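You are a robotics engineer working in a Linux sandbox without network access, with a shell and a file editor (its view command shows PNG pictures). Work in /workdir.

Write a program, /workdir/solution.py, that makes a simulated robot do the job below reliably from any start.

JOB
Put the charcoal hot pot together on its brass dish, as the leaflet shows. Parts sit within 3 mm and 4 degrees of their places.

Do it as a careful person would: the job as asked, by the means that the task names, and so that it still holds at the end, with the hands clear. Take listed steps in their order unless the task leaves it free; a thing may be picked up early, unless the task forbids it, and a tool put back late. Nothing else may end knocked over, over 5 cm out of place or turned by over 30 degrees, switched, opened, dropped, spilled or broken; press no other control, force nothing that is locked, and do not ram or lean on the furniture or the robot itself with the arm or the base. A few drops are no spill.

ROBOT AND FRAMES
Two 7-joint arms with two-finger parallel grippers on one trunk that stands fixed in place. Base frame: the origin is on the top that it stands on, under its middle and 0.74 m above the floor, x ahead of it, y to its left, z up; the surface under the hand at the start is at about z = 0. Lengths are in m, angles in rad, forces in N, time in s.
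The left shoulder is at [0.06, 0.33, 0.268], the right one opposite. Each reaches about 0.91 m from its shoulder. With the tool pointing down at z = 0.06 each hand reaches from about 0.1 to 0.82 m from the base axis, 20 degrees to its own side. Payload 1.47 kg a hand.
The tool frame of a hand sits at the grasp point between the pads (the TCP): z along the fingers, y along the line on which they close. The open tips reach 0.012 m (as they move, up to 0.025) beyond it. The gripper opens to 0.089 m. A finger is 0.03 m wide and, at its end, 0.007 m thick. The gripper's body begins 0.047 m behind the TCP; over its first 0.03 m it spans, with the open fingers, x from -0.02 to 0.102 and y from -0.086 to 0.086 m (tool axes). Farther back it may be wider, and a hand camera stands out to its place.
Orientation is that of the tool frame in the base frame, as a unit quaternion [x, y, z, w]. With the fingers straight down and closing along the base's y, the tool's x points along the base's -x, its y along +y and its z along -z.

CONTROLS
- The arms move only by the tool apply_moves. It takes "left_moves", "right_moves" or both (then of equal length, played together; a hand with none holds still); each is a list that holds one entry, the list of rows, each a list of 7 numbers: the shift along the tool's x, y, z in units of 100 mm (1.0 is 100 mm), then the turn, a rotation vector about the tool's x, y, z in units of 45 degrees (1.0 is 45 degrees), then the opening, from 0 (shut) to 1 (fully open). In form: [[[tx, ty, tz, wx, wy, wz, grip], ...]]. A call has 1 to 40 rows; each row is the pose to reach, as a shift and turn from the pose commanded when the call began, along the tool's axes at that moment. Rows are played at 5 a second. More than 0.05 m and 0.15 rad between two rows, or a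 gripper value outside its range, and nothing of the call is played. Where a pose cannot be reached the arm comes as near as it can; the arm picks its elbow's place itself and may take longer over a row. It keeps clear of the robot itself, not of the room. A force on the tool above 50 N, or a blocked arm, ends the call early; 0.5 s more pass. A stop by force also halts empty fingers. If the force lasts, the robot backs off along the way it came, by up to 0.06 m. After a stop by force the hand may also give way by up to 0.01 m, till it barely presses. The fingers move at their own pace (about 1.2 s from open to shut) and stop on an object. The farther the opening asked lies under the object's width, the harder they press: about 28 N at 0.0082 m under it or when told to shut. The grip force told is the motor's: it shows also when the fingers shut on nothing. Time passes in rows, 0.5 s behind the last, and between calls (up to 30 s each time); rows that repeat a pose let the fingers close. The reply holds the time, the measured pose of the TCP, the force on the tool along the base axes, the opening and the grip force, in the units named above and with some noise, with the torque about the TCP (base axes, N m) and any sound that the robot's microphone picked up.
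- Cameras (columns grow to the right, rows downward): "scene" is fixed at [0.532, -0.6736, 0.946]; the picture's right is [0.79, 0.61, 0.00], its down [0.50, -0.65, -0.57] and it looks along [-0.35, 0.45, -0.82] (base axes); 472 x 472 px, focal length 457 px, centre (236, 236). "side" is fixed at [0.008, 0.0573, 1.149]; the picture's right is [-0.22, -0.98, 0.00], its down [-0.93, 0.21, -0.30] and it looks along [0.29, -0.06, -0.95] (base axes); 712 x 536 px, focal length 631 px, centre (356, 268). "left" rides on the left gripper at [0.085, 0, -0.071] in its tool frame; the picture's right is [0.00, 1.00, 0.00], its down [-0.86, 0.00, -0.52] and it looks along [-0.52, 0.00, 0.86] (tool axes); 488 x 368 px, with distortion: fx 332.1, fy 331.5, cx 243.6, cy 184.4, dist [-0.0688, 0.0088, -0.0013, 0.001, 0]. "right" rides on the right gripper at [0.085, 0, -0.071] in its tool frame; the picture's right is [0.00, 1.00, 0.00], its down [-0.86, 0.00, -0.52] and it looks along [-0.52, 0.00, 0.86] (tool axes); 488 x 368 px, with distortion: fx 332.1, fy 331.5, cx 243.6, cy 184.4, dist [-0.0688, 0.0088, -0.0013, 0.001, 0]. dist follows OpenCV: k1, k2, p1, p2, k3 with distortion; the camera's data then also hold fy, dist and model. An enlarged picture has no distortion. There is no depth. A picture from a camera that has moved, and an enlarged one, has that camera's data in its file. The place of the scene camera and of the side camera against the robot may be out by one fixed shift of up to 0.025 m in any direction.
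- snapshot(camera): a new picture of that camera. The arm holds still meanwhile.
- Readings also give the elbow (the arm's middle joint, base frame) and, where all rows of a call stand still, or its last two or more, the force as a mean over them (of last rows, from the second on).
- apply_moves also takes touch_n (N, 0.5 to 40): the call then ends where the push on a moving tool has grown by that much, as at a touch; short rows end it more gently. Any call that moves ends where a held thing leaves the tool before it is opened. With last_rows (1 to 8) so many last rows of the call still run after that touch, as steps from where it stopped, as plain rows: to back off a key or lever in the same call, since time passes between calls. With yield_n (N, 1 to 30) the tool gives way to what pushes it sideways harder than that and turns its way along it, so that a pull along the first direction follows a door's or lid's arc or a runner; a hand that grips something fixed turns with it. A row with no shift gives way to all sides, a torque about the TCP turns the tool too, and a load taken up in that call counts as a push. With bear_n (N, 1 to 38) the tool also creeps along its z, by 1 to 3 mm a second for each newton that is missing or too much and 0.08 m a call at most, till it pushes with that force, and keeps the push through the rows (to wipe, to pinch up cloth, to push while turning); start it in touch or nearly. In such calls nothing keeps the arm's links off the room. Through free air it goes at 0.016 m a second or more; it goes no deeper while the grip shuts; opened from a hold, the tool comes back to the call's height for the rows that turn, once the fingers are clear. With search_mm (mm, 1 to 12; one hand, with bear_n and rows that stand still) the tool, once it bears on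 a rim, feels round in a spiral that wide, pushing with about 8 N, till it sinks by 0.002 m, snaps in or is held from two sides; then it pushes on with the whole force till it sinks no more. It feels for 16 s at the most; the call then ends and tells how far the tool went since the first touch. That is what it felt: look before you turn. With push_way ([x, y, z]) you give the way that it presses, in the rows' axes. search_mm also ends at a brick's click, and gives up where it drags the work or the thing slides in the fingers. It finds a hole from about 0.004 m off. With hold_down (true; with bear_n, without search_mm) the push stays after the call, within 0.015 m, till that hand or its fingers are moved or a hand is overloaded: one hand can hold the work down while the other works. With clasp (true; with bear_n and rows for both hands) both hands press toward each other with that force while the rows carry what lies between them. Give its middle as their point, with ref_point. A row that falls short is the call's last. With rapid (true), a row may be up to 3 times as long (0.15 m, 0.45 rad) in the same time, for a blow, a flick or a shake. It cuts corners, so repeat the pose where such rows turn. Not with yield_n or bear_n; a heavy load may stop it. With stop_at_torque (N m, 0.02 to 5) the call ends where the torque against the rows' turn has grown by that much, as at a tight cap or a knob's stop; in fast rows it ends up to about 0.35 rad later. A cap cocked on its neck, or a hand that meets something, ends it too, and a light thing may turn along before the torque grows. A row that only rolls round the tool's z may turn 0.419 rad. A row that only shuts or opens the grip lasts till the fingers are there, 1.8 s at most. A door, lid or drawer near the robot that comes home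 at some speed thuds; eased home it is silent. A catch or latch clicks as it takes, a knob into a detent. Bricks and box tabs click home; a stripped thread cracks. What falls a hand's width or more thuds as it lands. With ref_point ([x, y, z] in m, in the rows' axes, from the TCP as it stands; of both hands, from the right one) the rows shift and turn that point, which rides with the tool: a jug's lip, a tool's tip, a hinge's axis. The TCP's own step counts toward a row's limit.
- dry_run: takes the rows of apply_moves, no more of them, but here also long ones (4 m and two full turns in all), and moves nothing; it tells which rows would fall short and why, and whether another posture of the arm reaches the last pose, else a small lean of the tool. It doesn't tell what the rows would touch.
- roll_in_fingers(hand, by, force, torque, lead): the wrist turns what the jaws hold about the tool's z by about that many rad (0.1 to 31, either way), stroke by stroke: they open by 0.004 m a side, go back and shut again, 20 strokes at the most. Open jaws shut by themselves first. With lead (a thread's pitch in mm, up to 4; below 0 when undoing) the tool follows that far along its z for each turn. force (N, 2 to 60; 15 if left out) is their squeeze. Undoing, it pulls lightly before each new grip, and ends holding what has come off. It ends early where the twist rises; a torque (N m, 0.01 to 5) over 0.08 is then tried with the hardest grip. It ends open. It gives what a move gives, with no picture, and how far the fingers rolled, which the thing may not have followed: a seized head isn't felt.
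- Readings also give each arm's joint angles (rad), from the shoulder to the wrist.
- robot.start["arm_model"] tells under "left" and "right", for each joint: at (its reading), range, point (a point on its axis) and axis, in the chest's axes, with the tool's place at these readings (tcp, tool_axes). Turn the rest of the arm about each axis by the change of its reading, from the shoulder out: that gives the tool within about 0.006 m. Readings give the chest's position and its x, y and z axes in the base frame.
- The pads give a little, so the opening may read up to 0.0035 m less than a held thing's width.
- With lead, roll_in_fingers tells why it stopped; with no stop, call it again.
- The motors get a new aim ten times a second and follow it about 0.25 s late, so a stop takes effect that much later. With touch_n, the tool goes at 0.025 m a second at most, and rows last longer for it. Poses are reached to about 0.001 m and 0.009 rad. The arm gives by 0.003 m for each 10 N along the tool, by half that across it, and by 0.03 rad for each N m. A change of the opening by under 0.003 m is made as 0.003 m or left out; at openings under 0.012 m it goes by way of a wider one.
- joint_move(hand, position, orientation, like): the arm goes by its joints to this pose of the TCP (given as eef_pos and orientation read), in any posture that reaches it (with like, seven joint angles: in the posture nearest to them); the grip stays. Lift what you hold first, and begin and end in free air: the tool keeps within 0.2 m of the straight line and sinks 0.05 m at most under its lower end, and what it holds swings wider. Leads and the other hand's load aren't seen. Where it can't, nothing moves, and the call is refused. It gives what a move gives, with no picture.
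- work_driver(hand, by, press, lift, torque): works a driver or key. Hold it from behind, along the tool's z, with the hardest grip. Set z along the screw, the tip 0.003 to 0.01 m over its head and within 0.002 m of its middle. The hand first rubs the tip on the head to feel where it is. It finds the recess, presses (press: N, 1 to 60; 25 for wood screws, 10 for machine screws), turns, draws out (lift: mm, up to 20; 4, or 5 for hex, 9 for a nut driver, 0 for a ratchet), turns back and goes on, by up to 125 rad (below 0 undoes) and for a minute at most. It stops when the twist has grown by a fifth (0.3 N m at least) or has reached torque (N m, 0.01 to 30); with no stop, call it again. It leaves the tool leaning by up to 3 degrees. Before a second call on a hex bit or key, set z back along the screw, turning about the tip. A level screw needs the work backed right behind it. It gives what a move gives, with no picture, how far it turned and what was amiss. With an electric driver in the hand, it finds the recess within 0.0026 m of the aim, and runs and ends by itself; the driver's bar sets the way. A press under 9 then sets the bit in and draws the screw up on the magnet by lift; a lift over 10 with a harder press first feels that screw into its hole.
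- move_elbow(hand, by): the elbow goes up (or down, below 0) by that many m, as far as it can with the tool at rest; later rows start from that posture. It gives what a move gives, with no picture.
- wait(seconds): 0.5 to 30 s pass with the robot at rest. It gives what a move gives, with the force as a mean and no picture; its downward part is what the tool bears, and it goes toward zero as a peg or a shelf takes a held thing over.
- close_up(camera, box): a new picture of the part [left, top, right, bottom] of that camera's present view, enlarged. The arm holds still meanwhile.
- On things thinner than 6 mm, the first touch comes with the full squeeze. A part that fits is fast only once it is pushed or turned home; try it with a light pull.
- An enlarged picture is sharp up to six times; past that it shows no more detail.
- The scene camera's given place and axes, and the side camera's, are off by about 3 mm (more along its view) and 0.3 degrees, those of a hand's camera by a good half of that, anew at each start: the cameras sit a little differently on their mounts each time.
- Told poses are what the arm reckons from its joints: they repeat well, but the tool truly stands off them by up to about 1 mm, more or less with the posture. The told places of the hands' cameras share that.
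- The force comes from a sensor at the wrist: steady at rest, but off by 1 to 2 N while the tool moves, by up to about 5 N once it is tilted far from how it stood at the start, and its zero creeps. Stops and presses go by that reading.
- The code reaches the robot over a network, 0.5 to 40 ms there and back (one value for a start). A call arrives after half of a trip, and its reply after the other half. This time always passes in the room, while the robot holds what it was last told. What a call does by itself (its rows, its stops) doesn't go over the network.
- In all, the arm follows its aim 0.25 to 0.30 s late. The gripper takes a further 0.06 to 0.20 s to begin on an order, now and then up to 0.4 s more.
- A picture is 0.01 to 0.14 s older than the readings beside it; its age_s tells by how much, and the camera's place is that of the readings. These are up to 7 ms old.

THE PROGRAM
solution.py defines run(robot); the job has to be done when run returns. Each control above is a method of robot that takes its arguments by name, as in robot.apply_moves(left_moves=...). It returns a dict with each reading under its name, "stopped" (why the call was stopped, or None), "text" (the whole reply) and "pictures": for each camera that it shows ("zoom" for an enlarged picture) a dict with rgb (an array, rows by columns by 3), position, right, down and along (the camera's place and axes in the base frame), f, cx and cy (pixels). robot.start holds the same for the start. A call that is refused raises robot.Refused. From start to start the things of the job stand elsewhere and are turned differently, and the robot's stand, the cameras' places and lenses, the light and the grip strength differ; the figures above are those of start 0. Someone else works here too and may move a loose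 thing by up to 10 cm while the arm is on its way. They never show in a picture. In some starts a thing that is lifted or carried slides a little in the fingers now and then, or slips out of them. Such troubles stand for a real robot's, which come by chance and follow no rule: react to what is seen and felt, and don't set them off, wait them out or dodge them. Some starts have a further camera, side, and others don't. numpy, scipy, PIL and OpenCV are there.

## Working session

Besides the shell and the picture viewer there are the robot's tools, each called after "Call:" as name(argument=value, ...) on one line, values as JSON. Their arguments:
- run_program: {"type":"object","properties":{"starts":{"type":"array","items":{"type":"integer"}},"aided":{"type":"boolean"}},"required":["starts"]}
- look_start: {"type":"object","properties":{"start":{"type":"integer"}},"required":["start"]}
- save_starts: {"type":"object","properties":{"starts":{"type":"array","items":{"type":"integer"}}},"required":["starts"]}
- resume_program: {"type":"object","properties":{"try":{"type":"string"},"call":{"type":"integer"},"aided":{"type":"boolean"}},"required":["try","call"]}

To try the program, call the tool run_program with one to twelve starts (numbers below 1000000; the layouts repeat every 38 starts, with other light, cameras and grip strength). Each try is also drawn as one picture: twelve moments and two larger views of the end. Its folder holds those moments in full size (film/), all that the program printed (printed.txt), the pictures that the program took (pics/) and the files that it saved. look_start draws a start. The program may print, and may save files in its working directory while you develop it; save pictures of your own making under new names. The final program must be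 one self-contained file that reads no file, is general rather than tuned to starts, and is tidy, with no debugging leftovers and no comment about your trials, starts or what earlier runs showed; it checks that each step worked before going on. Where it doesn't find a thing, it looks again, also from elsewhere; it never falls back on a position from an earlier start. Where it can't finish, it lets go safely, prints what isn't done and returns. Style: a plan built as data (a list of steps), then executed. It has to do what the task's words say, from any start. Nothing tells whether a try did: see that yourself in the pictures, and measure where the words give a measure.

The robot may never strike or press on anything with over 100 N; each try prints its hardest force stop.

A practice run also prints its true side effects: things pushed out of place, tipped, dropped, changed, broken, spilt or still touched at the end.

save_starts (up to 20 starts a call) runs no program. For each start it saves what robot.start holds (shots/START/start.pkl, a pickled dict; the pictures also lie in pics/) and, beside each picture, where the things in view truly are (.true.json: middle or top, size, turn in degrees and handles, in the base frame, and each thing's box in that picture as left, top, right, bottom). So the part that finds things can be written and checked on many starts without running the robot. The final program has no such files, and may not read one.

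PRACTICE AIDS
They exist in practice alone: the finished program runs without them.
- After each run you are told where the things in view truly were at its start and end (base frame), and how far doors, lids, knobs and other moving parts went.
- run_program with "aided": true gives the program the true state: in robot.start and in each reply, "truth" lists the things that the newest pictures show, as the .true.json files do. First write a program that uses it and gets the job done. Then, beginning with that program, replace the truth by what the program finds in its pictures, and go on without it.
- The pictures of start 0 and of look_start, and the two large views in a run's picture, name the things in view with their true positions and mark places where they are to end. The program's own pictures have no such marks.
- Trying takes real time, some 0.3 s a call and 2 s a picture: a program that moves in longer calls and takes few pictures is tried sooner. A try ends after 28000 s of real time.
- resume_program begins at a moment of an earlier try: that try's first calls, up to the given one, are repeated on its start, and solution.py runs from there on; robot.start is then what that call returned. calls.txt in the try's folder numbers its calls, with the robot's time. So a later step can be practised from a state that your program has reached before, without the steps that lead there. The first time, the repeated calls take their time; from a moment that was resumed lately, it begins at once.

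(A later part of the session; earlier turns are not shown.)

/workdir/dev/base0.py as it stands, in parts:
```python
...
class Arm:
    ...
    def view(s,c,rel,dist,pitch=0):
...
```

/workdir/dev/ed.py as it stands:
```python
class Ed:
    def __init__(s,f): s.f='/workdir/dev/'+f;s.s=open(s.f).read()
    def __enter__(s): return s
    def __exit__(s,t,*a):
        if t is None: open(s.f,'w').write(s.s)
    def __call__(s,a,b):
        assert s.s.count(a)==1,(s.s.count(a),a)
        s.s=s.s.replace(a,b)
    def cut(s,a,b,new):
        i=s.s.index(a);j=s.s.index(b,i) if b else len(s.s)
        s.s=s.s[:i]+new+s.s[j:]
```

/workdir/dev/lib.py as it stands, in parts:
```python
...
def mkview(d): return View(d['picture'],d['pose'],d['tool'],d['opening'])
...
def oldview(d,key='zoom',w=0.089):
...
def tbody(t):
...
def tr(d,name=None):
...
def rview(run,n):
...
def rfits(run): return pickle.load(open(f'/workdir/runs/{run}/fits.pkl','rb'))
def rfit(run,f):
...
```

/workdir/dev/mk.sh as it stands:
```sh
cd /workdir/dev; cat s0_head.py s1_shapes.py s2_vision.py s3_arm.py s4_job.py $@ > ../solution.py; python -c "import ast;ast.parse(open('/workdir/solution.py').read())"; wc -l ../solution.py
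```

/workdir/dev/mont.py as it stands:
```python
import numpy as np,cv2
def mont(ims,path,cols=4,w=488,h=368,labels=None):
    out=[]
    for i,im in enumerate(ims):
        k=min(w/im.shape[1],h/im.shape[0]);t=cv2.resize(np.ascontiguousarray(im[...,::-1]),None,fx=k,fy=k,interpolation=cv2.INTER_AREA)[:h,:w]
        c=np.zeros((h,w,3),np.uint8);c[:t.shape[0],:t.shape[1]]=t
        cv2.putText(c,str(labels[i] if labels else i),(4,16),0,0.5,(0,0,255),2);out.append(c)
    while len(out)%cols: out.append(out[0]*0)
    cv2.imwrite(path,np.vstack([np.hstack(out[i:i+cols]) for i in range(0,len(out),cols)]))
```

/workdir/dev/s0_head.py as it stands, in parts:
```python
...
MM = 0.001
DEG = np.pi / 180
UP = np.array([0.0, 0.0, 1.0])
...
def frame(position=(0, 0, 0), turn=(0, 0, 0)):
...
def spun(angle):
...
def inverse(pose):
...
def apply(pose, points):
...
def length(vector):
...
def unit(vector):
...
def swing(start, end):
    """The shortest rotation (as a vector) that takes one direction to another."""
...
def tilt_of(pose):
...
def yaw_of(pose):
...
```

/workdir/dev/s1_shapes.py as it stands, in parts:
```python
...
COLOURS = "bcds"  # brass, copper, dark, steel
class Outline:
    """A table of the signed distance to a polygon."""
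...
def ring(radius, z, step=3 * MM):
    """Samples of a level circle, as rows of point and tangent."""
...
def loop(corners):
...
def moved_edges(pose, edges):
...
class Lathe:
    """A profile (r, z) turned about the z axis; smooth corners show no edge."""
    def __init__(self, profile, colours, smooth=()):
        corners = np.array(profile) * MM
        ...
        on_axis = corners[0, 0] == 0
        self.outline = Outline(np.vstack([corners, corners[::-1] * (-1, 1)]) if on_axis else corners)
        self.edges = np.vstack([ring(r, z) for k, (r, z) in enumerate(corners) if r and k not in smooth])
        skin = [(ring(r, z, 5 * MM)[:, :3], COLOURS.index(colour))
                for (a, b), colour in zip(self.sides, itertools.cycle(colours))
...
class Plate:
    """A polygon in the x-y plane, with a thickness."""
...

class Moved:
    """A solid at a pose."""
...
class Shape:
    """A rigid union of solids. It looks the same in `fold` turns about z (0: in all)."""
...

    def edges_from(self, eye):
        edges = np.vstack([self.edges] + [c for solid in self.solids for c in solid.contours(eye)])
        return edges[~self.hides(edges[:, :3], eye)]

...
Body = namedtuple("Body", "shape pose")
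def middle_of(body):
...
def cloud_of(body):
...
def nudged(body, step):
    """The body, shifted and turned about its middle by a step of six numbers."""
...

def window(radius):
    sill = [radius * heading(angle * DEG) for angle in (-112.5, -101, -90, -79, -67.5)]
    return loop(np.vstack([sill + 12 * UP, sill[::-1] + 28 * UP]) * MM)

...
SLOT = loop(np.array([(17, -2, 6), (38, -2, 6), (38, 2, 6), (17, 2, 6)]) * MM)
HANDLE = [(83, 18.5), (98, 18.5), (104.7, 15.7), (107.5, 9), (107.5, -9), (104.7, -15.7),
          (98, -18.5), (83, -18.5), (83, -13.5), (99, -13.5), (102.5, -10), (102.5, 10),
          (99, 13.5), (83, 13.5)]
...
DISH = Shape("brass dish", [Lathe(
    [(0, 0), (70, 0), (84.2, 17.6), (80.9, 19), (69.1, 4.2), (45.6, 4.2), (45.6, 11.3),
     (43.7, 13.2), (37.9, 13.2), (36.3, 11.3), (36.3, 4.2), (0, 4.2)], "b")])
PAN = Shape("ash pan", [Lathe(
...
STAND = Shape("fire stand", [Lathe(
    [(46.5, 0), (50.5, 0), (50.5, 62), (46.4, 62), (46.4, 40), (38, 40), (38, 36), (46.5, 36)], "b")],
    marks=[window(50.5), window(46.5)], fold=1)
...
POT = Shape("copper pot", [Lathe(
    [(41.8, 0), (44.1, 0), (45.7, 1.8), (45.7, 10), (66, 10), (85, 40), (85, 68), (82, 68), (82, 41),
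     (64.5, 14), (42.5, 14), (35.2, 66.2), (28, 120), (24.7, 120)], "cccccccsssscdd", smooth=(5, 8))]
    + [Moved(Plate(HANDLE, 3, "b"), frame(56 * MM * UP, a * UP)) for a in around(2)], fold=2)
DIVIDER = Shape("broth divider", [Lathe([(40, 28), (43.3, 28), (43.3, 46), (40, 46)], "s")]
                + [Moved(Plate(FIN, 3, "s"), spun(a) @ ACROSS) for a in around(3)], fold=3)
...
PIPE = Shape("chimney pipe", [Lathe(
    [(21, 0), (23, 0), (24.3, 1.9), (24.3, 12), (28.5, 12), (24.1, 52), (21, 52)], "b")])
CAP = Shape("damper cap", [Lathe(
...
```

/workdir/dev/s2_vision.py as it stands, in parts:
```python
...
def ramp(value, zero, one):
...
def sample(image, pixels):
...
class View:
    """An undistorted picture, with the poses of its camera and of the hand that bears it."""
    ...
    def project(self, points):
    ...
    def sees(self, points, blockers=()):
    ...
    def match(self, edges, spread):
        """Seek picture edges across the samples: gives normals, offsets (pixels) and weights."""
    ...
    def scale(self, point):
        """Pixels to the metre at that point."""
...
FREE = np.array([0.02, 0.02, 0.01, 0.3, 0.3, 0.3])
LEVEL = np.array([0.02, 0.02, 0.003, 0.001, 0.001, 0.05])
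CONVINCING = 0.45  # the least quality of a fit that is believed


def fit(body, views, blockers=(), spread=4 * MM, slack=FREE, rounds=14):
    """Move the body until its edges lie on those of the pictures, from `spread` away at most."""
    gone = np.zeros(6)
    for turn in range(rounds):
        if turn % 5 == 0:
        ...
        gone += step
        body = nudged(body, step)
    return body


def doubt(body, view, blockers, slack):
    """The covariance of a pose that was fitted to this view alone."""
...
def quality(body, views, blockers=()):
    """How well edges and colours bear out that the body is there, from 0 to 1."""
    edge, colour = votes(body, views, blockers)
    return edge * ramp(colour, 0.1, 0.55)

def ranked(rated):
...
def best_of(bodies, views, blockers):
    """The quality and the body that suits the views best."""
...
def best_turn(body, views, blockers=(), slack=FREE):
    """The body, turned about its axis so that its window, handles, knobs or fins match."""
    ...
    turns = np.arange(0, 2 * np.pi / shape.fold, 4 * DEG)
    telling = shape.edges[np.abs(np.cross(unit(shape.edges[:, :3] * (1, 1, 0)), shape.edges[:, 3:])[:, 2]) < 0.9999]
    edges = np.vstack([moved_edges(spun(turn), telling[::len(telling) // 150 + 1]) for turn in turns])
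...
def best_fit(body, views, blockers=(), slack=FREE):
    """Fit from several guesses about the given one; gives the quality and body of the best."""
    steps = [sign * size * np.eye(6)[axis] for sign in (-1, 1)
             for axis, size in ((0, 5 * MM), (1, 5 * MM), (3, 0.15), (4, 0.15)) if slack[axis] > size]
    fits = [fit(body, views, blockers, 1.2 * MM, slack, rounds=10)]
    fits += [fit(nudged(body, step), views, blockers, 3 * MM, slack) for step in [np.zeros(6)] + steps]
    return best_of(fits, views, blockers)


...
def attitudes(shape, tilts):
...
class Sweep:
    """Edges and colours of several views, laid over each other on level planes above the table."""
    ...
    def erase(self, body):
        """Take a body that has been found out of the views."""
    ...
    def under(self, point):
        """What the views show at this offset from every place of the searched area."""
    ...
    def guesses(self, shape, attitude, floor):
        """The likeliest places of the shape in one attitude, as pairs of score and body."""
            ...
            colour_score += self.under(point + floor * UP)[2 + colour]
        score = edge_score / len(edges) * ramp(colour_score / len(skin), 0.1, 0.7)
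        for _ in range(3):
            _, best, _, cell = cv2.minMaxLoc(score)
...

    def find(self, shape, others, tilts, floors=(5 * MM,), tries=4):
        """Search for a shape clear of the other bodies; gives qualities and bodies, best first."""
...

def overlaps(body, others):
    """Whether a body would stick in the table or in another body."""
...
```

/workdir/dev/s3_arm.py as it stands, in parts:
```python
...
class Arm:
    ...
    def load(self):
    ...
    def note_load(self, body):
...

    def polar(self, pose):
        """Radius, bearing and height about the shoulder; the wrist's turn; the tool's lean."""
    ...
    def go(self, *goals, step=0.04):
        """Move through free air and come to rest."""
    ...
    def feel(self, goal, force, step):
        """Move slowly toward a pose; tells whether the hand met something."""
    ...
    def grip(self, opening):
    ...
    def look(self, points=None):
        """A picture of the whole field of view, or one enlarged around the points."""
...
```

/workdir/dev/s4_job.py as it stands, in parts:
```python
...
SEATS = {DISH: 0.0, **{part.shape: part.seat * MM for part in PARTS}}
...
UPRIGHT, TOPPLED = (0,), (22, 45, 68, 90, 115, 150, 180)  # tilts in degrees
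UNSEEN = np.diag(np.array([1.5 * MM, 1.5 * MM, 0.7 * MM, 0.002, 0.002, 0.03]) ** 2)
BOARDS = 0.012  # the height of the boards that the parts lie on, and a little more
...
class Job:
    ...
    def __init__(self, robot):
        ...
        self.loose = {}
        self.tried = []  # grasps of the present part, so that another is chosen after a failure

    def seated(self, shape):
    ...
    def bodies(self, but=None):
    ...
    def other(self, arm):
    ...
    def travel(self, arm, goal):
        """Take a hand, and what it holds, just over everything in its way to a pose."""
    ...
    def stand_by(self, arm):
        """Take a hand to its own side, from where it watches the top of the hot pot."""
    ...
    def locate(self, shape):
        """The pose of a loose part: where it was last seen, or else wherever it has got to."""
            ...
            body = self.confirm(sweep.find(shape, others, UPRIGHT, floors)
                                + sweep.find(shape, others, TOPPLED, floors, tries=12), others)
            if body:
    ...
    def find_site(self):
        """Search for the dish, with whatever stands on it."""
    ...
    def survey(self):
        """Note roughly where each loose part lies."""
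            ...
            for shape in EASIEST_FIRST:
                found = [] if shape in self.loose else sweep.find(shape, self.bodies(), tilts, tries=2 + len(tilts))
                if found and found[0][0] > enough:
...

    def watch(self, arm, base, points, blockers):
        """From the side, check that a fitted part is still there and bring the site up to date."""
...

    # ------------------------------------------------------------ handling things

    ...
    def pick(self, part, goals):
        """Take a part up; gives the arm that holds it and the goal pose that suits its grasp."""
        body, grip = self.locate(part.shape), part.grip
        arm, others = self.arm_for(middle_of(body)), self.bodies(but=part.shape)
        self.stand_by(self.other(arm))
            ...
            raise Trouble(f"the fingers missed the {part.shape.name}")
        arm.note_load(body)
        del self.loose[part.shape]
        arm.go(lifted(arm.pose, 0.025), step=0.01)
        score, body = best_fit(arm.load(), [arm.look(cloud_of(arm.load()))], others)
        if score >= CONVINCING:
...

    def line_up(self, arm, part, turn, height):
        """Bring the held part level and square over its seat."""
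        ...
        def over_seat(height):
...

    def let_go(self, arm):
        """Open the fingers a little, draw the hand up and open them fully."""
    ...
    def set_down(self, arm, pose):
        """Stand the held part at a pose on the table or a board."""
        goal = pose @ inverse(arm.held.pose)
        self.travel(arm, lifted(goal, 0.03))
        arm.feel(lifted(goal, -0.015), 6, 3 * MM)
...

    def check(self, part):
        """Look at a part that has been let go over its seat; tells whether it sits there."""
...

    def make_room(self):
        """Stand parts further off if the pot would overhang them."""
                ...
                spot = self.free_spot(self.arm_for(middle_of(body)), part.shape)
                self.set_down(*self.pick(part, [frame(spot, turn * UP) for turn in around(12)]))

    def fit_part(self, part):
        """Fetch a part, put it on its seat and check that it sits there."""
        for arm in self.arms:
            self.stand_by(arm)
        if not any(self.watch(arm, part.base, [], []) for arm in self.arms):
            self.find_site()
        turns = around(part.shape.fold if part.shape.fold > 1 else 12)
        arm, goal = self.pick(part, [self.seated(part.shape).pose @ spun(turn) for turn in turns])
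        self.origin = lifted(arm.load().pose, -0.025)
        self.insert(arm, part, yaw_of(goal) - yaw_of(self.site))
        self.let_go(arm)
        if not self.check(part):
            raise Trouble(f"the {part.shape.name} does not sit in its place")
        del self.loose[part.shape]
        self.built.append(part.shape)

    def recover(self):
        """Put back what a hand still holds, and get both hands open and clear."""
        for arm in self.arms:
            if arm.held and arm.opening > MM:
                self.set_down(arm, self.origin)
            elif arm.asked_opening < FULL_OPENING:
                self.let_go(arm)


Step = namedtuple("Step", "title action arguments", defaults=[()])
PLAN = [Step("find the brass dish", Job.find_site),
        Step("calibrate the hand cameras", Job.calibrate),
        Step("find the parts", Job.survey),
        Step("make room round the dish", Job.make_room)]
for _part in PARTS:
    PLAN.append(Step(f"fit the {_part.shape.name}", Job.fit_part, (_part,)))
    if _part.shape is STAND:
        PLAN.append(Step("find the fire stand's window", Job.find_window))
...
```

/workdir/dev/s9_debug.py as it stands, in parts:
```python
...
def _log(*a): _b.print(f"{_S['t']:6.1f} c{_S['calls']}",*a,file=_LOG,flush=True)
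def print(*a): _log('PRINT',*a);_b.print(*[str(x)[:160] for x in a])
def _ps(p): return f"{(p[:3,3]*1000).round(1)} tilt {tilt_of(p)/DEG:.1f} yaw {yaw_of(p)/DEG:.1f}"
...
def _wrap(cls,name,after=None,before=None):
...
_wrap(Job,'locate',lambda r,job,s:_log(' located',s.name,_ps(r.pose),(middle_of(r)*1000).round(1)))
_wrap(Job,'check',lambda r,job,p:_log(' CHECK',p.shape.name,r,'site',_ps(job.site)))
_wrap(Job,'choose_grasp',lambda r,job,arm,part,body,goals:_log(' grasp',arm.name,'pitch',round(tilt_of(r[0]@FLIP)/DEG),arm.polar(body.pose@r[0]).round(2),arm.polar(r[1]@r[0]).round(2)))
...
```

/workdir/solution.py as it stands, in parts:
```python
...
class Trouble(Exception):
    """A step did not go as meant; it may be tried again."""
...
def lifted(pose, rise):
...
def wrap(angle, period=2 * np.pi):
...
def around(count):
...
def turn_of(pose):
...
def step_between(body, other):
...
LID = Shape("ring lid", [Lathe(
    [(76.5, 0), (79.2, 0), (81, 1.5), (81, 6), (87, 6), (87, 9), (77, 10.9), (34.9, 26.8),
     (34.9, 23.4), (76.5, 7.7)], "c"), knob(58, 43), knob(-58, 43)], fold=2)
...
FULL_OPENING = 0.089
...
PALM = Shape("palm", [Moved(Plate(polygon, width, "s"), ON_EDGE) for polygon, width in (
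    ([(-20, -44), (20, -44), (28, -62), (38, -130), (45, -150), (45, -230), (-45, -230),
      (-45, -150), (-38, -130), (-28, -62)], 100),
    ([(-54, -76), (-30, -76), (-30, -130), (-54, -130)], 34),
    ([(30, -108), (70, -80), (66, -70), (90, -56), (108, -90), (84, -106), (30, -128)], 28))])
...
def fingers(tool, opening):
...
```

```bash
cd /workdir/dev; cat > hw.py <<'E'
from lib import *
from scipy.optimize import minimize
def data(name):
    out=[]
    for run in ('009_start0','009_start5','009_start18'):
        done=set()
        for f in rfits(run)[:170]:
            if f['name']!=name or f['q']<0.55 or tuple(f['views']) in done: continue
            done.add(tuple(f['views']));g,b,vs,bl=rfit(run,f)
            out+=[(b,v,bl) for v in vs]
    return out
D=data('fire stand')
for r in (50.5,46.5):
    sc=[]
    zs=np.arange(8,32,0.5)
    for z in zs:
        e=ring(r*MM,z*MM);e=e[e[:,1]<-r*MM*0.95];t=[]
        for b,v,bl in D[::2]:
            w=moved_edges(b.pose,e);w=w[v.sees(w[:,:3],[b])]
            if len(w): t+=list(v.match(w,max(.7,.3*MM*v.scale(middle_of(b))))[2])
        sc.append(np.mean(t))
    print(r,[(float(z),round(float(s),2)) for z,s in zip(zs,sc) if s>0.3])
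D=data('copper pot');ims=[]
pickle.dump([(b.pose,dict(rgb=v.rgb,f=v.focal,cx=v.centre[0]+.5,cy=v.centre[1]+.5),v.camera,v.tool) for b,v,bl in D[::2]],open('/tmp/pot.pkl','wb'))
for b,v,bl in D[::5]:
    for s in (1,-1):
        p=apply(b.pose,np.array([[s*0.097,0,0.056]]))
        if v.sees(p,[b]+bl)[0]:
            x,y=v.project(p)[0].astype(int);r=int(0.035*v.scale(p[0]))
            if min(x,y)>r: ims.append(cv2.resize(v.rgb[y-r:y+r,x-r:x+r],(300,300),interpolation=cv2.INTER_CUBIC))
mont(ims[:12],'/tmp/a.png',6,300,300)
E
python hw.py
```

```text
50.5 [(8.0, 0.34), (8.5, 0.39), (9.0, 0.42), (9.5, 0.45), (10.0, 0.46), (10.5, 0.44), (11.0, 0.45), (11.5, 0.46), (12.0, 0.44), (12.5, 0.41), (13.0, 0.41), (13.5, 0.43), (14.0, 0.44), (14.5, 0.44), (15.0, 0.47), (15.5, 0.48), (16.0, 0.44), (16.5, 0.47), (17.0, 0.46), (17.5, 0.39), (18.0, 0.39), (18.5, 0.39), (19.0, 0.4), (19.5, 0.41), (20.0, 0.46), (20.5, 0.49), (21.0, 0.44), (21.5, 0.38), (22.0, 0.36), (22.5, 0.33), (23.0, 0.32), (23.5, 0.32), (24.0, 0.3), (28.0, 0.3), (28.5, 0.31), (29.0, 0.33), (29.5, 0.32), (30.0, 0.32), (30.5, 0.4), (31.0, 0.56), (31.5, 0.7)]
46.5 [(31.5, 0.67)]
```

View /tmp/a.png

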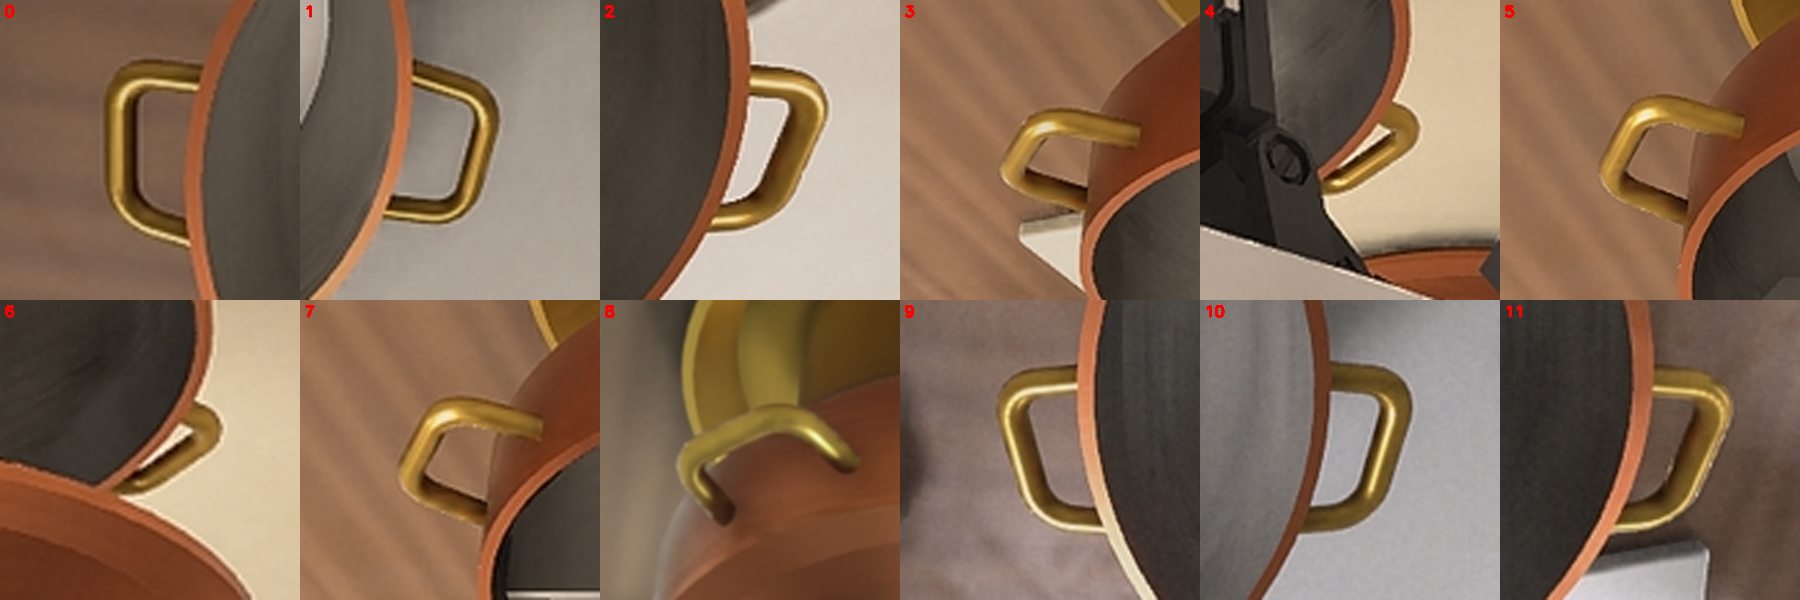

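```bash
cd /workdir/dev; python - <<'E'
from ed import Ed
with Ed('s1_shapes.py') as e:
    e('''        self.edges = np.vstack([ring(r, z) for k, (r, z) in enumerate(corners) if r and k not in smooth])
''','''        rings = [ring(r, z) for k, (r, z) in enumerate(corners) if r > 0 and k not in smooth]
        self.edges = np.vstack([np.zeros((0, 6)), *rings])
''')
    e('''def window(radius):''','''def rod(start, end, radius, colour):
    way = np.subtract(end, start)
    profile = [(0, 0), (radius, 0), (radius, length(way)), (0, length(way))]
    return Moved(Lathe(profile, colour, smooth=(1, 2)), frame(np.array(start) * MM, swing(UP, way)))


def window(radius):''')
E
cat > hw2.py <<'E'
from lib import *
D=pickle.load(open('../runs/006_start21/data.pkl','rb'))
for i in (11,12):
    d=D[i];v=oldview(d);q,b=best_fit(tbody(tr(d)),[v])
    for r in (50.5,46.5):
        out=[]
        for z in np.arange(8,38,0.25):
            e=ring(r*MM,z*MM);e=e[e[:,1]<-r*MM*0.95];w=moved_edges(b.pose,e)
            s=v.match(w,0.8)[2].mean()
            if s>0.75: out.append((float(z),round(float(s),2)))
        print(i,r,out)
P=[(Body(POT,p),View(pic,c,t,0.089)) for p,pic,c,t in pickle.load(open('/tmp/pot.pkl','rb'))]
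body=Shape('b',POT.solids[:1])
def edges(x,eye):
    y0,z0,y1,z1,xb,zb,r=x;E=[]
    for s in (1,-1):
        for a,b in (((86,y0,z0),(98,y1,z1)),((86,-y0,z0),(98,-y1,z1)),((xb,-9,zb),(xb,9,zb))):
            a=np.array(a)*MM*(s,1,1);b=np.array(b)*MM*(s,1,1);n=unit(np.cross(b-a,eye-a))*r*MM
            for k in (1,-1):
                t=np.linspace(0,1,5)[:,None];E.append(np.c_[a+t*(b-a)+k*n,np.tile(unit(b-a),(5,1))])
    return np.vstack(E)
x=np.array([17,56,16,56,105,56,2.8])
for it,wd in enumerate([1.5,1.5,1.2,1,1,.8,.6,.5,.4,.4,.3,.3]):
    H=np.eye(7)*.1;g=np.zeros(7);vv=[]
    for b,v in P:
        eye=apply(inverse(b.pose),v.eye);e=moved_edges(b.pose,edges(x,eye));ok=v.sees(e[:,:3],[Body(body,b.pose)])
        if not ok.any(): continue
        sc=v.scale(middle_of(b))*MM;n,o,w=v.match(e[ok],max(.8,wd*sc));vv+=list(w)
        J=np.stack([((v.project(apply(b.pose,edges(x+d*.01,eye)[ok,:3]))-v.project(e[ok,:3]))*n).sum(1)/.01 for d in np.eye(7)],1)
        H+=J.T*w@J;g+=J.T*w@o
    x=x+np.linalg.solve(H,g)
print(x.round(2),np.mean(vv))
E
python hw2.py
```

```text
11 50.5 [(13.25, 0.79), (30.5, 0.78)]
11 46.5 [(32.0, 0.78)]
12 50.5 [(13.0, 0.97)]
12 46.5 [(17.75, 0.84), (31.75, 0.88)]
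[ 16.82  55.95  15.32  55.88 103.14  55.83   2.72] 0.7097690721154583
```

```bash
cd /workdir/dev; cat > hw3.py <<'E'
from lib import *
ims=[]
for run in ('009_start0','009_start5','009_start18'):
    n=0
    for f in rfits(run)[:100]:
        if f['name']!='fire stand' or f['q']<0.6: continue
        g,b,vs,bl=rfit(run,f);v=vs[0];eye=apply(inverse(b.pose),v.eye)
        if unit(eye-(0,-.05,.02))[1]<-0.45 and n<3:
            a,z=np.meshgrid(np.linspace(-125,-55,480)*DEG,np.linspace(45,0,361)*MM)
            im=sample(v.rgb,v.project(apply(b.pose,np.stack([.0505*np.cos(a),.0505*np.sin(a),z],-1))))
            for k in range(0,45,2): im[360-8*k,:8+12*(k%10==0)]=255
            im[::12,86]=im[::12,393]=255
            ims.append(im);n+=1
mont(ims[:8],'/tmp/a.png',4,480,361)
E
python hw3.py
```

```text
(no output)
```

View /tmp/a.png

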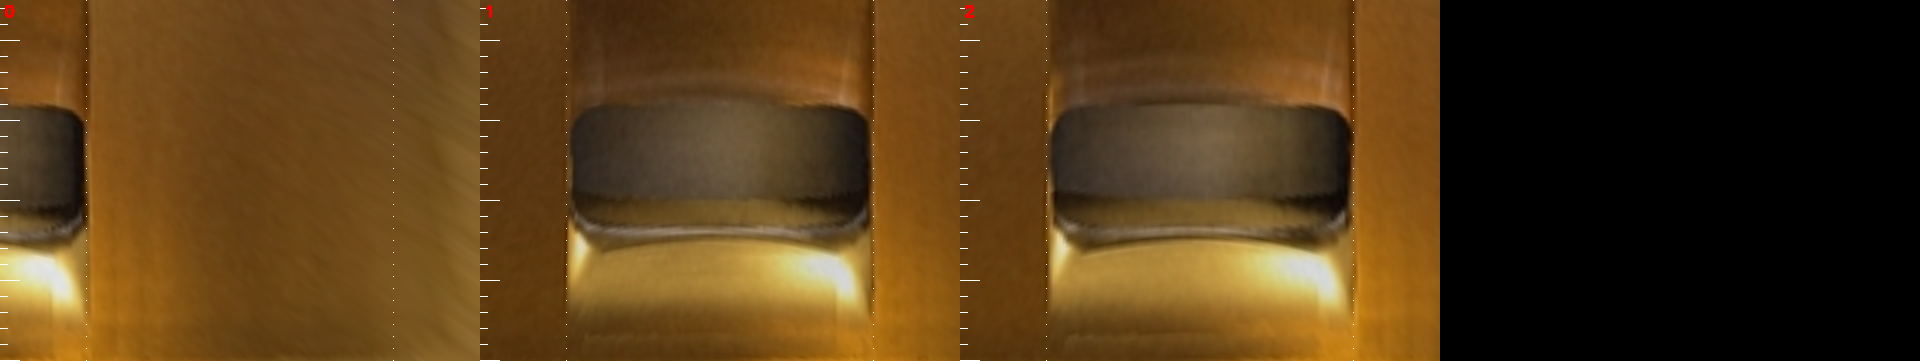

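```bash
cd /workdir/runs; sed 's/  */ /g' 009_start18/log.txt | awk '/STEP calib/{c=1} /STEP fit the ash/{c=0} c' | cut -c1-190; echo; sed 's/  */ /g' 009_start18/log.txt | grep -B8 -A12 "left the tool" | cut -c1-170 | head -30
```

```text
 36.9 c21 STEP calibrate the hand cameras
 63.2 c32 fit#2 brass dish ['l9'] q 0.70 (0.70/0.99) n 754 moved [3.7 3.8 0.5] [0.2 0.1 0. ] 0.7s
 63.2 c32 fit#3 brass dish ['l10'] q 0.82 (0.82/0.99) n 754 moved [0.3 3.3 0.1] [ 0. -0.1 0.5] 0.7s
 63.2 c32 fit#4 brass dish ['l11'] q 0.74 (0.74/0.99) n 753 moved [2.4 0.2 0.3] [ 0.2 -0. 0.7] 0.6s
 88.1 c42 fit#5 brass dish ['r12'] q 0.59 (0.59/0.99) n 753 moved [ 3.2 -2. -1.2] [-0.2 0.1 -0.1] 0.5s
 88.1 c42 fit#6 brass dish ['r13'] q 0.66 (0.66/0.99) n 753 moved [-3. -2.9 -1.1] [ 0.2 0.3 -4. ] 0.4s
 88.1 c42 fit#7 brass dish ['r14'] q 0.67 (0.67/0.99) n 755 moved [-2. 3.9 -0.8] [ 0.3 -0.1 -3.2] 0.6s
 88.1 c42 calib [array([-1.12, -1.64, -0.85]), array([-1.32, -2.22, -3.32])] [ 415.8 -161.9 -0. ] tilt 0.0 yaw 0.0
 88.1 c42 STEP find the parts
 113.8 c58 sweep copper pot [(0.75, [488.0, 250.0, 70.0], 0), (0.25, [486.0, 237.0, 60.0], 2), (0.21, [491.0, 277.0, 64.0], 2)]
 113.8 c58 sweep ring lid [(0.59, [485.0, -563.0, 27.0], 6), (0.18, [472.0, -574.0, 27.0], 5), (0.17, [499.0, -562.0, 27.0], 8)]
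 113.8 c58 sweep fire stand [(0.81, [187.0, 222.0, 39.0], 9), (0.39, [174.0, 222.0, 41.0], 4), (0.24, [453.0, 434.0, 32.0], 2)]
 113.8 c58 sweep iron grate [(0.69, [193.0, -347.0, 25.0], 1), (0.27, [179.0, -344.0, 21.0], 8), (0.24, [131.0, -336.0, 21.0], 9)]
 113.8 c58 sweep damper cap [(0.67, [379.0, -355.0, 27.0], 1), (0.24, [573.0, -335.0, 22.0], 1), (0.2, [382.0, -377.0, 19.0], 3)]
 113.8 c58 sweep charcoal briquette [(0.76, [306.0, -14.0, 30.0], 1), (0.76, [306.0, -14.0, 30.0], 1), (0.76, [306.0, -14.0, 30.0], 1)]
 113.8 c58 sweep chimney pipe [(0.28, [441.0, -46.0, 27.0], 3), (0.26, [439.0, 427.0, 27.0], 4), (0.18, [440.0, 445.0, 33.0], 7)]
 113.8 c58 sweep ash pan [(0.74, [209.0, -3.0, 23.0], 0), (0.34, [170.0, -581.0, 20.0], 8), (0.29, [167.0, -566.0, 22.0], 10)]
 113.8 c58 sweep broth divider [(0.58, [185.0, -572.0, 28.0], 7), (0.29, [168.0, -572.0, 28.0], 4), (0.19, [212.0, -349.0, 25.0], 2)]
 113.8 c58 sweep chimney pipe [(0.34, [442.0, 422.0, 33.0], 86), (0.32, [442.0, 424.0, 35.0], 70), (0.3, [433.0, 418.0, 31.0], 83)]
 113.8 c58 STEP make room round the dish

 558.5 c288 fit#117 fire stand ['l92'] q 0.77 (0.77/0.91) n 260 moved [-0. -0.9 0.3] [ 0. -0. 0.] 0.2s
 567.3 c293 fit#118 copper pot ['l93', 'l94'] q 0.74 (0.74/0.87) n 1488 moved [0.4 0.5 0.1] [0.2 0.2 0.3] 1.6s
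 567.3 c293 located copper pot [488. 251.2 9.9] tilt 0.1 yaw 35.2 [488.1 251. 69.9]
 567.3 c294 grasp left pitch 0 [ 0.44 -0.18 0.13 -0.77 0. 0. ] [ 0.61 -0.94 0.17 -1.32 0. 0. ]
 573.2 c296 fit#119 copper pot ['l95'] q 0.78 (0.78/0.92) n 664 moved [-0.2 -0.5 0.3] [-0. -0. -0.] 0.6s
 575.1 c297 grip left 0.086 0.0861
 577.7 c298 feel False left [-0.2 0.4 0.4] F [-0.5, -0.1, -0.2] None
 579.4 c299 grip left 0 0.0624
 579.4 c300 STOP stopped in row 4 (left hand): the held thing left the tool; the commanded pose is now the measured one None
 581.5 c300 PRINT fit the copper pot: the left hand did not get there: stopped in row 4 (left hand): the held thing left the tool; the commanded pose is now the measured 
 587.0 c302 feel False left [0.9 0.1 0.1] F [-0.4, -0.3, 0.1] None
 588.6 c303 grip left 0.014 0.0115
 590.5 c304 feel False left [-0.7 0.5 2. ] F [-0.9, 0.0, -0.2] None
 593.9 c306 grip left 0.089 0.0888
 600.9 c309 fit#120 fire stand ['l96'] q 0.78 (0.78/0.92) n 259 moved [-0.2 -0.1 0.2] [ 0. -0. -0.] 0.2s
 609.3 c314 fit#121 copper pot ['l97', 'l98'] q 0.74 (0.74/0.82) n 1482 moved [-0.9 0.9 15.8] [ 0.2 -0. -0.3] 1.7s
 609.3 c314 located copper pot [485.9 251.3 10.1] tilt 0.1 yaw 34.2 [485.9 251.2 70.1]
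 609.3 c315 grasp left pitch 0 [ 0.43 -0.18 0.13 2.35 0. 0. ] [ 0.61 -0.95 0.17 -1.32 0. 0. ]
 618.6 c318 fit#122 copper pot ['l99'] q 0.73 (0.73/0.79) n 666 moved [-0.3 0.1 -0.1] [-0. -0. 0.1] 0.7s
 620.5 c319 grip left 0.086 0.0856
 623.3 c320 feel False left [ 0.4 0.4 -0.1] F [-0.5, -0.2, -0.2] None
 625.0 c321 grip left 0 0.0621
```

```bash
cd /workdir/dev; python - <<'E'
from ed import Ed
with Ed('s1_shapes.py') as e:
    e.cut('def rod(','def window','')
    e('''        rings = [ring(r, z) for k, (r, z) in enumerate(corners) if r > 0 and k not in smooth]
        self.edges = np.vstack([np.zeros((0, 6)), *rings])
''','''        self.edges = np.vstack([ring(r, z) for k, (r, z) in enumerate(corners) if r and k not in smooth])
''')
    e("sill[::-1] + 28 * UP","sill[::-1] + 32 * UP")
    e('''class Moved:''','''class Wire:
    """A round wire bent along a polygon in the x-y plane."""

    def __init__(self, polygon, radius, colour):
        corners = np.array(polygon) * MM
        self.radius, self.outline = radius * MM, Outline(corners)
        self.core = loop(np.c_[corners, np.zeros(len(corners))])
        self.edges, self.skin = self.contours(100 * UP)[0][:0], self.core[:, :3] + self.radius * UP
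        self.colours = np.full(len(self.skin), COLOURS.index(colour))

    def distance(self, points):
        return np.hypot(self.outline.distance(points[..., 0], points[..., 1]), points[..., 2]) - self.radius

    def contours(self, eye):
        across = self.radius * unit(np.cross(self.core[:, 3:], eye - self.core[:, :3]))
        return [self.core + side * np.c_[across, 0 * across] for side in (-1, 1)]


class Moved:''')
    e("self.contours(100 * UP)[0][:0]","np.zeros((0, 6))")
    e.cut('HANDLE = [','FIN = ','HANDLE = [(81, 17.4), (99, 15.2), (103.1, 10.5), (103.1, -10.5), (99, -15.2), (81, -17.4), (83, 0)]\n')
    e('Plate(HANDLE, 3, "b")','Wire(HANDLE, 2.7, "b")')
    e('''    def edges_from(self, eye):
        edges = np.vstack([self.edges] + [c for solid in self.solids for c in solid.contours(eye)])
''','''    def lines_from(self, eye):
        return np.vstack([self.edges] + [lines for solid in self.solids for lines in solid.contours(eye)])

    def edges_from(self, eye):
        edges = self.lines_from(eye)
''')
    e('''    [(0, 0), (70, 0), (84.2, 17.6), (80.9, 19), (69.1, 4.2), (45.6, 4.2), (45.6, 11.3),
     (43.7, 13.2), (37.9, 13.2), (36.3, 11.3), (36.3, 4.2), (0, 4.2)], "b")])''','''    [(0, 0), (70, 0), (84.2, 18), (81, 19.3), (69.1, 5), (45.6, 5), (45.6, 12), (43.6, 14),
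     (37.9, 14), (36.3, 12), (36.3, 5), (0, 5)], "b", smooth=(1,))])''')
    e("(24.3, 1.9), (24.3, 12)","(24, 1.2), (24, 12)")
    e("(24.7, 120)]","(24.9, 120)]")
    e("[(40, 28), (43.3, 28), (43.3, 46), (40, 46)]","[(39.9, 28), (43.4, 28), (43.4, 46), (39.9, 46)]")
with Ed('s2_vision.py') as e:
    e("LEVEL = np.array([0.02, 0.02, 0.003, 0.001, 0.001, 0.05])","LEVEL = np.array([0.02, 0.02, 0.3 * MM, 0.001, 0.001, 0.05])\nSNUG = np.array([0.4 * MM, 0.4 * MM, 0.1 * MM, 0.001, 0.001, 0.001])")
    e('''    gone = np.zeros(6)
    for turn in range(rounds):''','''    start, gone = body.pose, np.zeros(6)
    for turn in range(rounds):''')
    e('''        body = nudged(body, step)
    return body
''','''        body = nudged(body, step)
    drift = 0.0 if body.shape.fold else yaw_of(inverse(start) @ body.pose)
    return Body(body.shape, body.pose @ spun(-drift))
''')
    e.cut('    telling = ','    edges = np.vstack','''    lines = shape.lines_from(10 * UP)
    telling = lines[np.abs(np.cross(unit(lines[:, :3] * (1, 1, 0)), lines[:, 3:])[:, 2]) < 0.999999]
''')
E
cat > t2.py <<'E'
from lib import *
V=[rview('009_start18',n) for n in range(15,21)]
dish=Body(DISH,frame((0.4158,-0.1619,0)))
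sw=Sweep(V,(0.04,-0.78),(0.62,0.46));sw.erase(dish)
t=time.time()
G=ranked(g for a in attitudes(PIPE,TOPPLED) for g in sw.guesses(PIPE,a,0.005));print(time.time()-t,len(G))
ims=[]
for i,(s,b) in enumerate(G[:60]):
    if middle_of(b)[1]>0.2 and i>3: continue
    vs=[v for v in V if v.sees(cloud_of(b)[::20]).mean()>0.3]
    r=[fit(b,vs,[dish],sp*MM,rounds=n) for sp,n in((3,10),(5,14))]
    print(i,round(s,3),(middle_of(b)*1000).round(),b.pose[:3,2].round(2),[(round(float(quality(x,vs,[dish])),2),x.pose[:3,2].round(2).tolist()) for x in r])
    if len(ims)>12:break
    ims.append(0)
E
python t2.py
```

```text
1.7408123016357422 216
0 0.449 [436. 423.  34.] [ 1. -0.  0.] [(0.31, [0.98, -0.12, 0.16]), (0.29, [0.98, -0.13, 0.14])]
1 0.362 [157. 234.  37.] [ 0.88 -0.29  0.37] [(0.28, [0.88, -0.33, 0.35]), (0.29, [0.88, -0.31, 0.35])]
2 0.355 [157. 210.  37.] [0.92 0.1  0.37] [(0.32, [0.92, 0.04, 0.4]), (0.34, [0.91, 0.05, 0.41])]
3 0.341 [436. 447.  34.] [ 1. -0.  0.] [(0.2, [0.99, -0.08, 0.06]), (0.22, [1.0, -0.01, 0.04])]
19 0.263 [442. -60.  33.] [ 0.92 -0.38  0.  ] [(0.32, [0.93, -0.36, -0.02]), (0.41, [0.97, -0.22, -0.08])]
34 0.236 [436. -51.  37.] [ 0.   -0.93  0.37] [(0.65, [-0.17, -0.89, 0.43]), (0.66, [-0.17, -0.89, 0.43])]
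40 0.228 [439. -54.  40.] [ 0.   -0.71  0.71] [(0.4, [-0.08, -0.76, 0.64]), (0.66, [-0.16, -0.88, 0.44])]
50 0.22 [442. -69.  33.] [-1.  0.  0.] [(0.25, [-1.0, 0.02, 0.03]), (0.3, [-1.0, 0.0, 0.05])]
56 0.21 [442. -48.  38.] [ 0.86 -0.28 -0.42] [(0.37, [0.93, -0.26, -0.27]), (0.38, [0.93, -0.26, -0.25])]
```

```bash
cd /workdir/dev; python - <<'E'
from ed import Ed
with Ed('s2_vision.py') as e:
    e("ramp(colour, 0.1, 0.55)","ramp(colour, -0.1, 0.35)")
    e('''        score = edge_score / len(edges) * ramp(colour_score / len(skin), 0.1, 0.7)
''','''        score = edge_score / len(edges) * ramp(colour_score / len(skin), 0.05, 0.6)
        main = np.bincount(colours).argmax()
        if COLOURS[main] in "bc":
            about = ring(min(shape.bound + 0.012, 0.115), floor)[::4, :3]
            score *= 1 - 0.9 * sum(self.under(point)[2 + main] for point in about) / len(about)
''')
    e.cut('    def find(self, shape','def overlaps','''    def find(self, shape, others, tilts, floors=(5 * MM,)):
        """Search for a shape clear of the other bodies; gives qualities and bodies, best first."""
        guesses = [guess for attitude in attitudes(shape, tilts) for floor in floors
                   for guess in self.guesses(shape, attitude, floor)]
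        found, places = [], np.zeros((0, 3))
        for _, body in ranked(guesses):
            if (length(places - middle_of(body)) < 0.035).sum() > len(tilts) or overlaps(body, others):
                continue
            places = np.vstack([places, middle_of(body)])
            views = [view for view in self.views if view.sees(cloud_of(body)[::20]).mean() > 0.3]
            body = best_turn(fit(body, views, others, 4 * MM, rounds=10), views, others)
            if not overlaps(body, others):
                found = ranked(found + [(quality(body, views, others), body)])
            if len(places) >= 4 * len(tilts) or found and found[0][0] > CERTAIN:
                break
        return found


''')
    e("CONVINCING = 0.45  # the least quality of a fit that is believed\n","CONVINCING, CERTAIN = 0.45, 0.6  # the qualities at which a fit is believed, and a search ended\n")
E
cat > t2.py <<'E'
from lib import *
V=[rview('009_start18',n) for n in range(15,21)]
V6,T=pickle.load(open('../runs/007_start6/survey.pkl','rb'))
for V,dish in ((V,Body(DISH,frame((0.4158,-0.1619,0)))),([mkview(v) for v in V6],tbody(T['brass dish']))):
    sw=Sweep(V,(0.04,-0.78),(0.62,0.56));sw.erase(dish);sw.erase(sw.find(STAND,[dish],UPRIGHT)[0][1])
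    t=time.time();r=sw.find(PIPE,[dish],TOPPLED)
    print(time.time()-t,[(round(float(q),2),(middle_of(b)*1000).round().tolist(),round(tilt_of(b.pose)/DEG)) for q,b in r])
E
python t2.py
```

```text
1.788668155670166 [(0.65, [438.0, -53.0, 32.0], 64), (0.31, [441.0, -56.0, 33.0], 94), (0.27, [435.0, 420.0, 28.0], 86)]
1.667051076889038 [(0.63, [437.0, -55.0, 33.0], 64)]
```

```bash
cd /workdir/dev; python - <<'E'
from ed import Ed
import re
with Ed('s2_vision.py') as e:
    e('''    steps = [sign * size * np.eye(6)[axis] for sign in (-1, 1)
             for axis, size in ((0, 5 * MM), (1, 5 * MM), (3, 0.15), (4, 0.15)) if slack[axis] > size]
    fits = [fit(body, views, blockers, 1.2 * MM, slack, rounds=10)]
    fits += [fit(nudged(body, step), views, blockers, 3 * MM, slack) for step in [np.zeros(6)] + steps]
    return best_of(fits, views, blockers)
''','''    strides = [stride for stride in np.diag([5 * MM] * 3 + [0.15] * 3)[:5] if (stride < slack).all()]
    fits = [fit(body, views, blockers, 1.2 * MM, slack, rounds=10)]
    fits += [fit(nudged(body, step), views, blockers, 3 * MM, slack)
             for step in [np.zeros(6), *strides, *np.negative(strides)]]
    best = best_of(fits, views, blockers)[1]
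    return best_of([best, fit(best, views, blockers, MM, slack, rounds=10)], views, blockers)
''')
with Ed('s4_job.py') as e:
    e.s=re.sub(r'(Part\([A-Z]+, [A-Z]+, )(\d+)',lambda m:m[1]+str(int(m[2])+1),e.s)
    e("sweep.find(shape, others, TOPPLED, floors, tries=12)","sweep.find(shape, others, TOPPLED, floors)")
    e("sweep.find(shape, self.bodies(), tilts, tries=2 + len(tilts))","sweep.find(shape, self.bodies(), tilts)")
    e.cut('    def watch(self','    # ------------------------------------------------------------ handling','''    def sight(self, view, blockers=()):
        """The site as a view shows it, going by the widest fitted part; None if it is not there."""
        mark = self.seated([shape for shape in self.built if shape in (DISH, POT, LID)][-1])
        score, seen = best_fit(mark, [view], [*self.bodies(but=mark.shape), *blockers], LEVEL)
        return frame(seen.pose[:3, 3] * (1, 1, 0), yaw_of(seen.pose) * UP) if score >= CONVINCING else None

    def close_look(self, arm, *bodies):
        """A picture of the hot pot, or of its upper half once that hides the rest."""
        shapes = self.built[self.built.index(POT):] if POT in self.built else self.built
        return arm.look(np.vstack([cloud_of(body) for body in [*map(self.seated, shapes), *bodies]]))

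    def check_site(self):
        """Make sure that the dish is where it was."""
        for arm in self.arms:
            self.stand_by(arm)
            site = self.sight(self.close_look(arm))
            if site is not None:
                self.site = site
                return
        self.find_site()

    def relate(self, body, base, views):
        """Where a part is, measured in each view against its base so that camera errors cancel."""
        others, sites = self.bodies(but=body.shape), []
        firmness, pull = np.zeros((6, 6)), np.zeros(6)
        for view in views:
            score, seen = best_fit(body, [view], others)
            if score < CONVINCING:
                continue
            step, spread = step_between(body, seen), doubt(seen, view, others, FREE)
            site = self.sight(view, [seen])
            if site is None:
                spread += UNSEEN
            else:
                sites.append(site)
                blockers = [seen, *self.bodies(but=base)]
                below = fit(Body(base, lifted(site, SEATS[base])), [view], blockers, MM, SNUG, rounds=8)
                step -= step_between(self.seated(base), below)
                spread += doubt(below, view, blockers, 2 * SNUG)
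            firmness += inverse(spread)
            pull += inverse(spread) @ step
        if not sites:
            raise Trouble(f"the {body.shape.name} is not over its seat")
        body = nudged(body, np.linalg.solve(firmness, pull))
        change, self.site = sites[0] @ inverse(self.site), sites[0]
        return Body(body.shape, change @ body.pose)

''')
    e.cut('    def line_up(self','    def let_go','''    def over_seat(self, body, height):
        """The pose above a part's seat that is nearest to how the part is turned."""
        turn, fold = yaw_of(body.pose) - yaw_of(self.site), body.shape.fold
        if fold > 1:
            turn -= wrap(turn, 2 * np.pi / fold)
        return lifted(self.site, SEATS[body.shape] + height) @ spun(turn)

    def sits(self, body):
        error = inverse(self.over_seat(body, 0)) @ body.pose
        return length(error[:3, 3]) < 2.5 * MM and length(turn_of(error)) < 3 * DEG

    def line_up(self, arm, base, height):
        """Bring the held part level and square over its seat, with the other hand watching."""
        for _ in range(4):
            side, own = (self.close_look(hand, arm.load()) for hand in (self.other(arm), arm))
            side.fingers += [Body(PALM, arm.pose), *fingers(arm.pose, arm.opening)]
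            body = self.relate(arm.load(), base, [side, own])
            arm.note_load(body)
            arm.go(arm.placing(self.over_seat(body, height)), step=0.01)
            if length(cloud_of(body) - cloud_of(arm.load())).max() < 4 * MM:
                return
        raise Trouble(f"the {body.shape.name} does not keep still in the fingers")

    def insert(self, arm, part):
        """Lower the held part, from halt to halt, until it rests on its seat."""
        halts = np.array(part.halts) * MM
        for halt, below in zip(halts, [*halts[1:], -4 * MM]):
            for _ in range(4):
                self.line_up(arm, part.base, halt)
                start = arm.pose
                arm.feel(arm.placing(self.over_seat(arm.load(), below)), part.press,
                         step=5 * MM if below > 0 else 2 * MM)
                if start[2, 3] - arm.pose[2, 3] > halt - max(below, 0) - 2.5 * MM:
                    break
                arm.go(start, step=0.01)
            else:
                raise Trouble(f"the {part.shape.name} does not go down")

''')
    e("        goal = pose @ inverse(arm.held.pose)\n","        goal = arm.placing(pose)\n")
    e('''        arm.note_load(body)
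        del self.loose[part.shape]
''','''        arm.note_load(body)
        self.taken = body.pose, arm.opening
        del self.loose[part.shape]
''')
    e('''        self.tried = []''','''        self.taken = None  # where the held part came from, and the opening it was held with
        self.tried = []''')
    e.cut('    def check(self','    def make_room','')
    e.cut('    def fit_part(self','\n\nStep = ','''    def fit_part(self, part):
        """Fetch a part, put it on its seat and check from both sides that it sits there."""
        shape = part.shape
        self.check_site()
        if not self.sits(self.locate(shape)):
            turns = around(shape.fold if shape.fold > 1 else 12)
            arm, goal = self.pick(part, [self.seated(shape).pose @ spun(turn) for turn in turns])
            self.travel(arm, arm.placing(lifted(goal, part.halts[0] * MM)))
            self.insert(arm, part)
            self.let_go(arm)
            self.stand_by(arm)
            views = [self.close_look(hand, self.loose[shape]) for hand in self.arms]
            self.loose[shape] = self.relate(self.loose[shape], part.base, views)
            if not self.sits(self.loose[shape]):
                raise Trouble(f"the {shape.name} does not sit in its place")
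        del self.loose[shape]
        self.built.append(shape)

    def recover(self):
        """Put back what a hand still holds, and get both hands open and clear."""
        for arm in self.arms:
            if arm.held:
                (origin, width), body = self.taken, arm.load()
                arm.grip(0)
                if abs(arm.opening - width) < min(8 * MM, 0.6 * width):
                    self.set_down(arm, origin)
                    continue
                over_site = length(body.pose[:2, 3] - self.site[:2, 3]) < 0.015
                fall = body.pose[2, 3] - (SEATS[body.shape] if over_site else BOARDS)
                arm.note_load(Body(body.shape, lifted(body.pose, -fall)))
            if arm.asked_opening < FULL_OPENING:
                self.let_go(arm)
''')
    e("        body, grip = self.locate(part.shape), part.grip\n","        body, grip = self.loose[part.shape], part.grip\n")
    e('''                self.set_down(*self.pick(''','''                self.locate(part.shape)
                self.set_down(*self.pick(''')
with Ed('s3_arm.py') as e:
    e('''    def polar(self''','''    def placing(self, pose):
        """The tool pose that brings the held part to a pose."""
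        return pose @ inverse(self.held.pose)

    def polar(self''')
with Ed('s9_debug.py') as e:
    e("_wrap(Job,'check',lambda r,job,p:_log(' CHECK',p.shape.name,r,'site',_ps(job.site)))","_wrap(Job,'fit_part',lambda r,job,p:_log(' DONE',p.shape.name,'site',_ps(job.site)))\n_wrap(Job,'free_spot',lambda r,*a:_log(' spot',r.round(3)))")
E
sh mk.sh s9_debug.py; python -m pyflakes ../solution.py 2>/dev/null | head
```

```text
1429 ../solution.py
```

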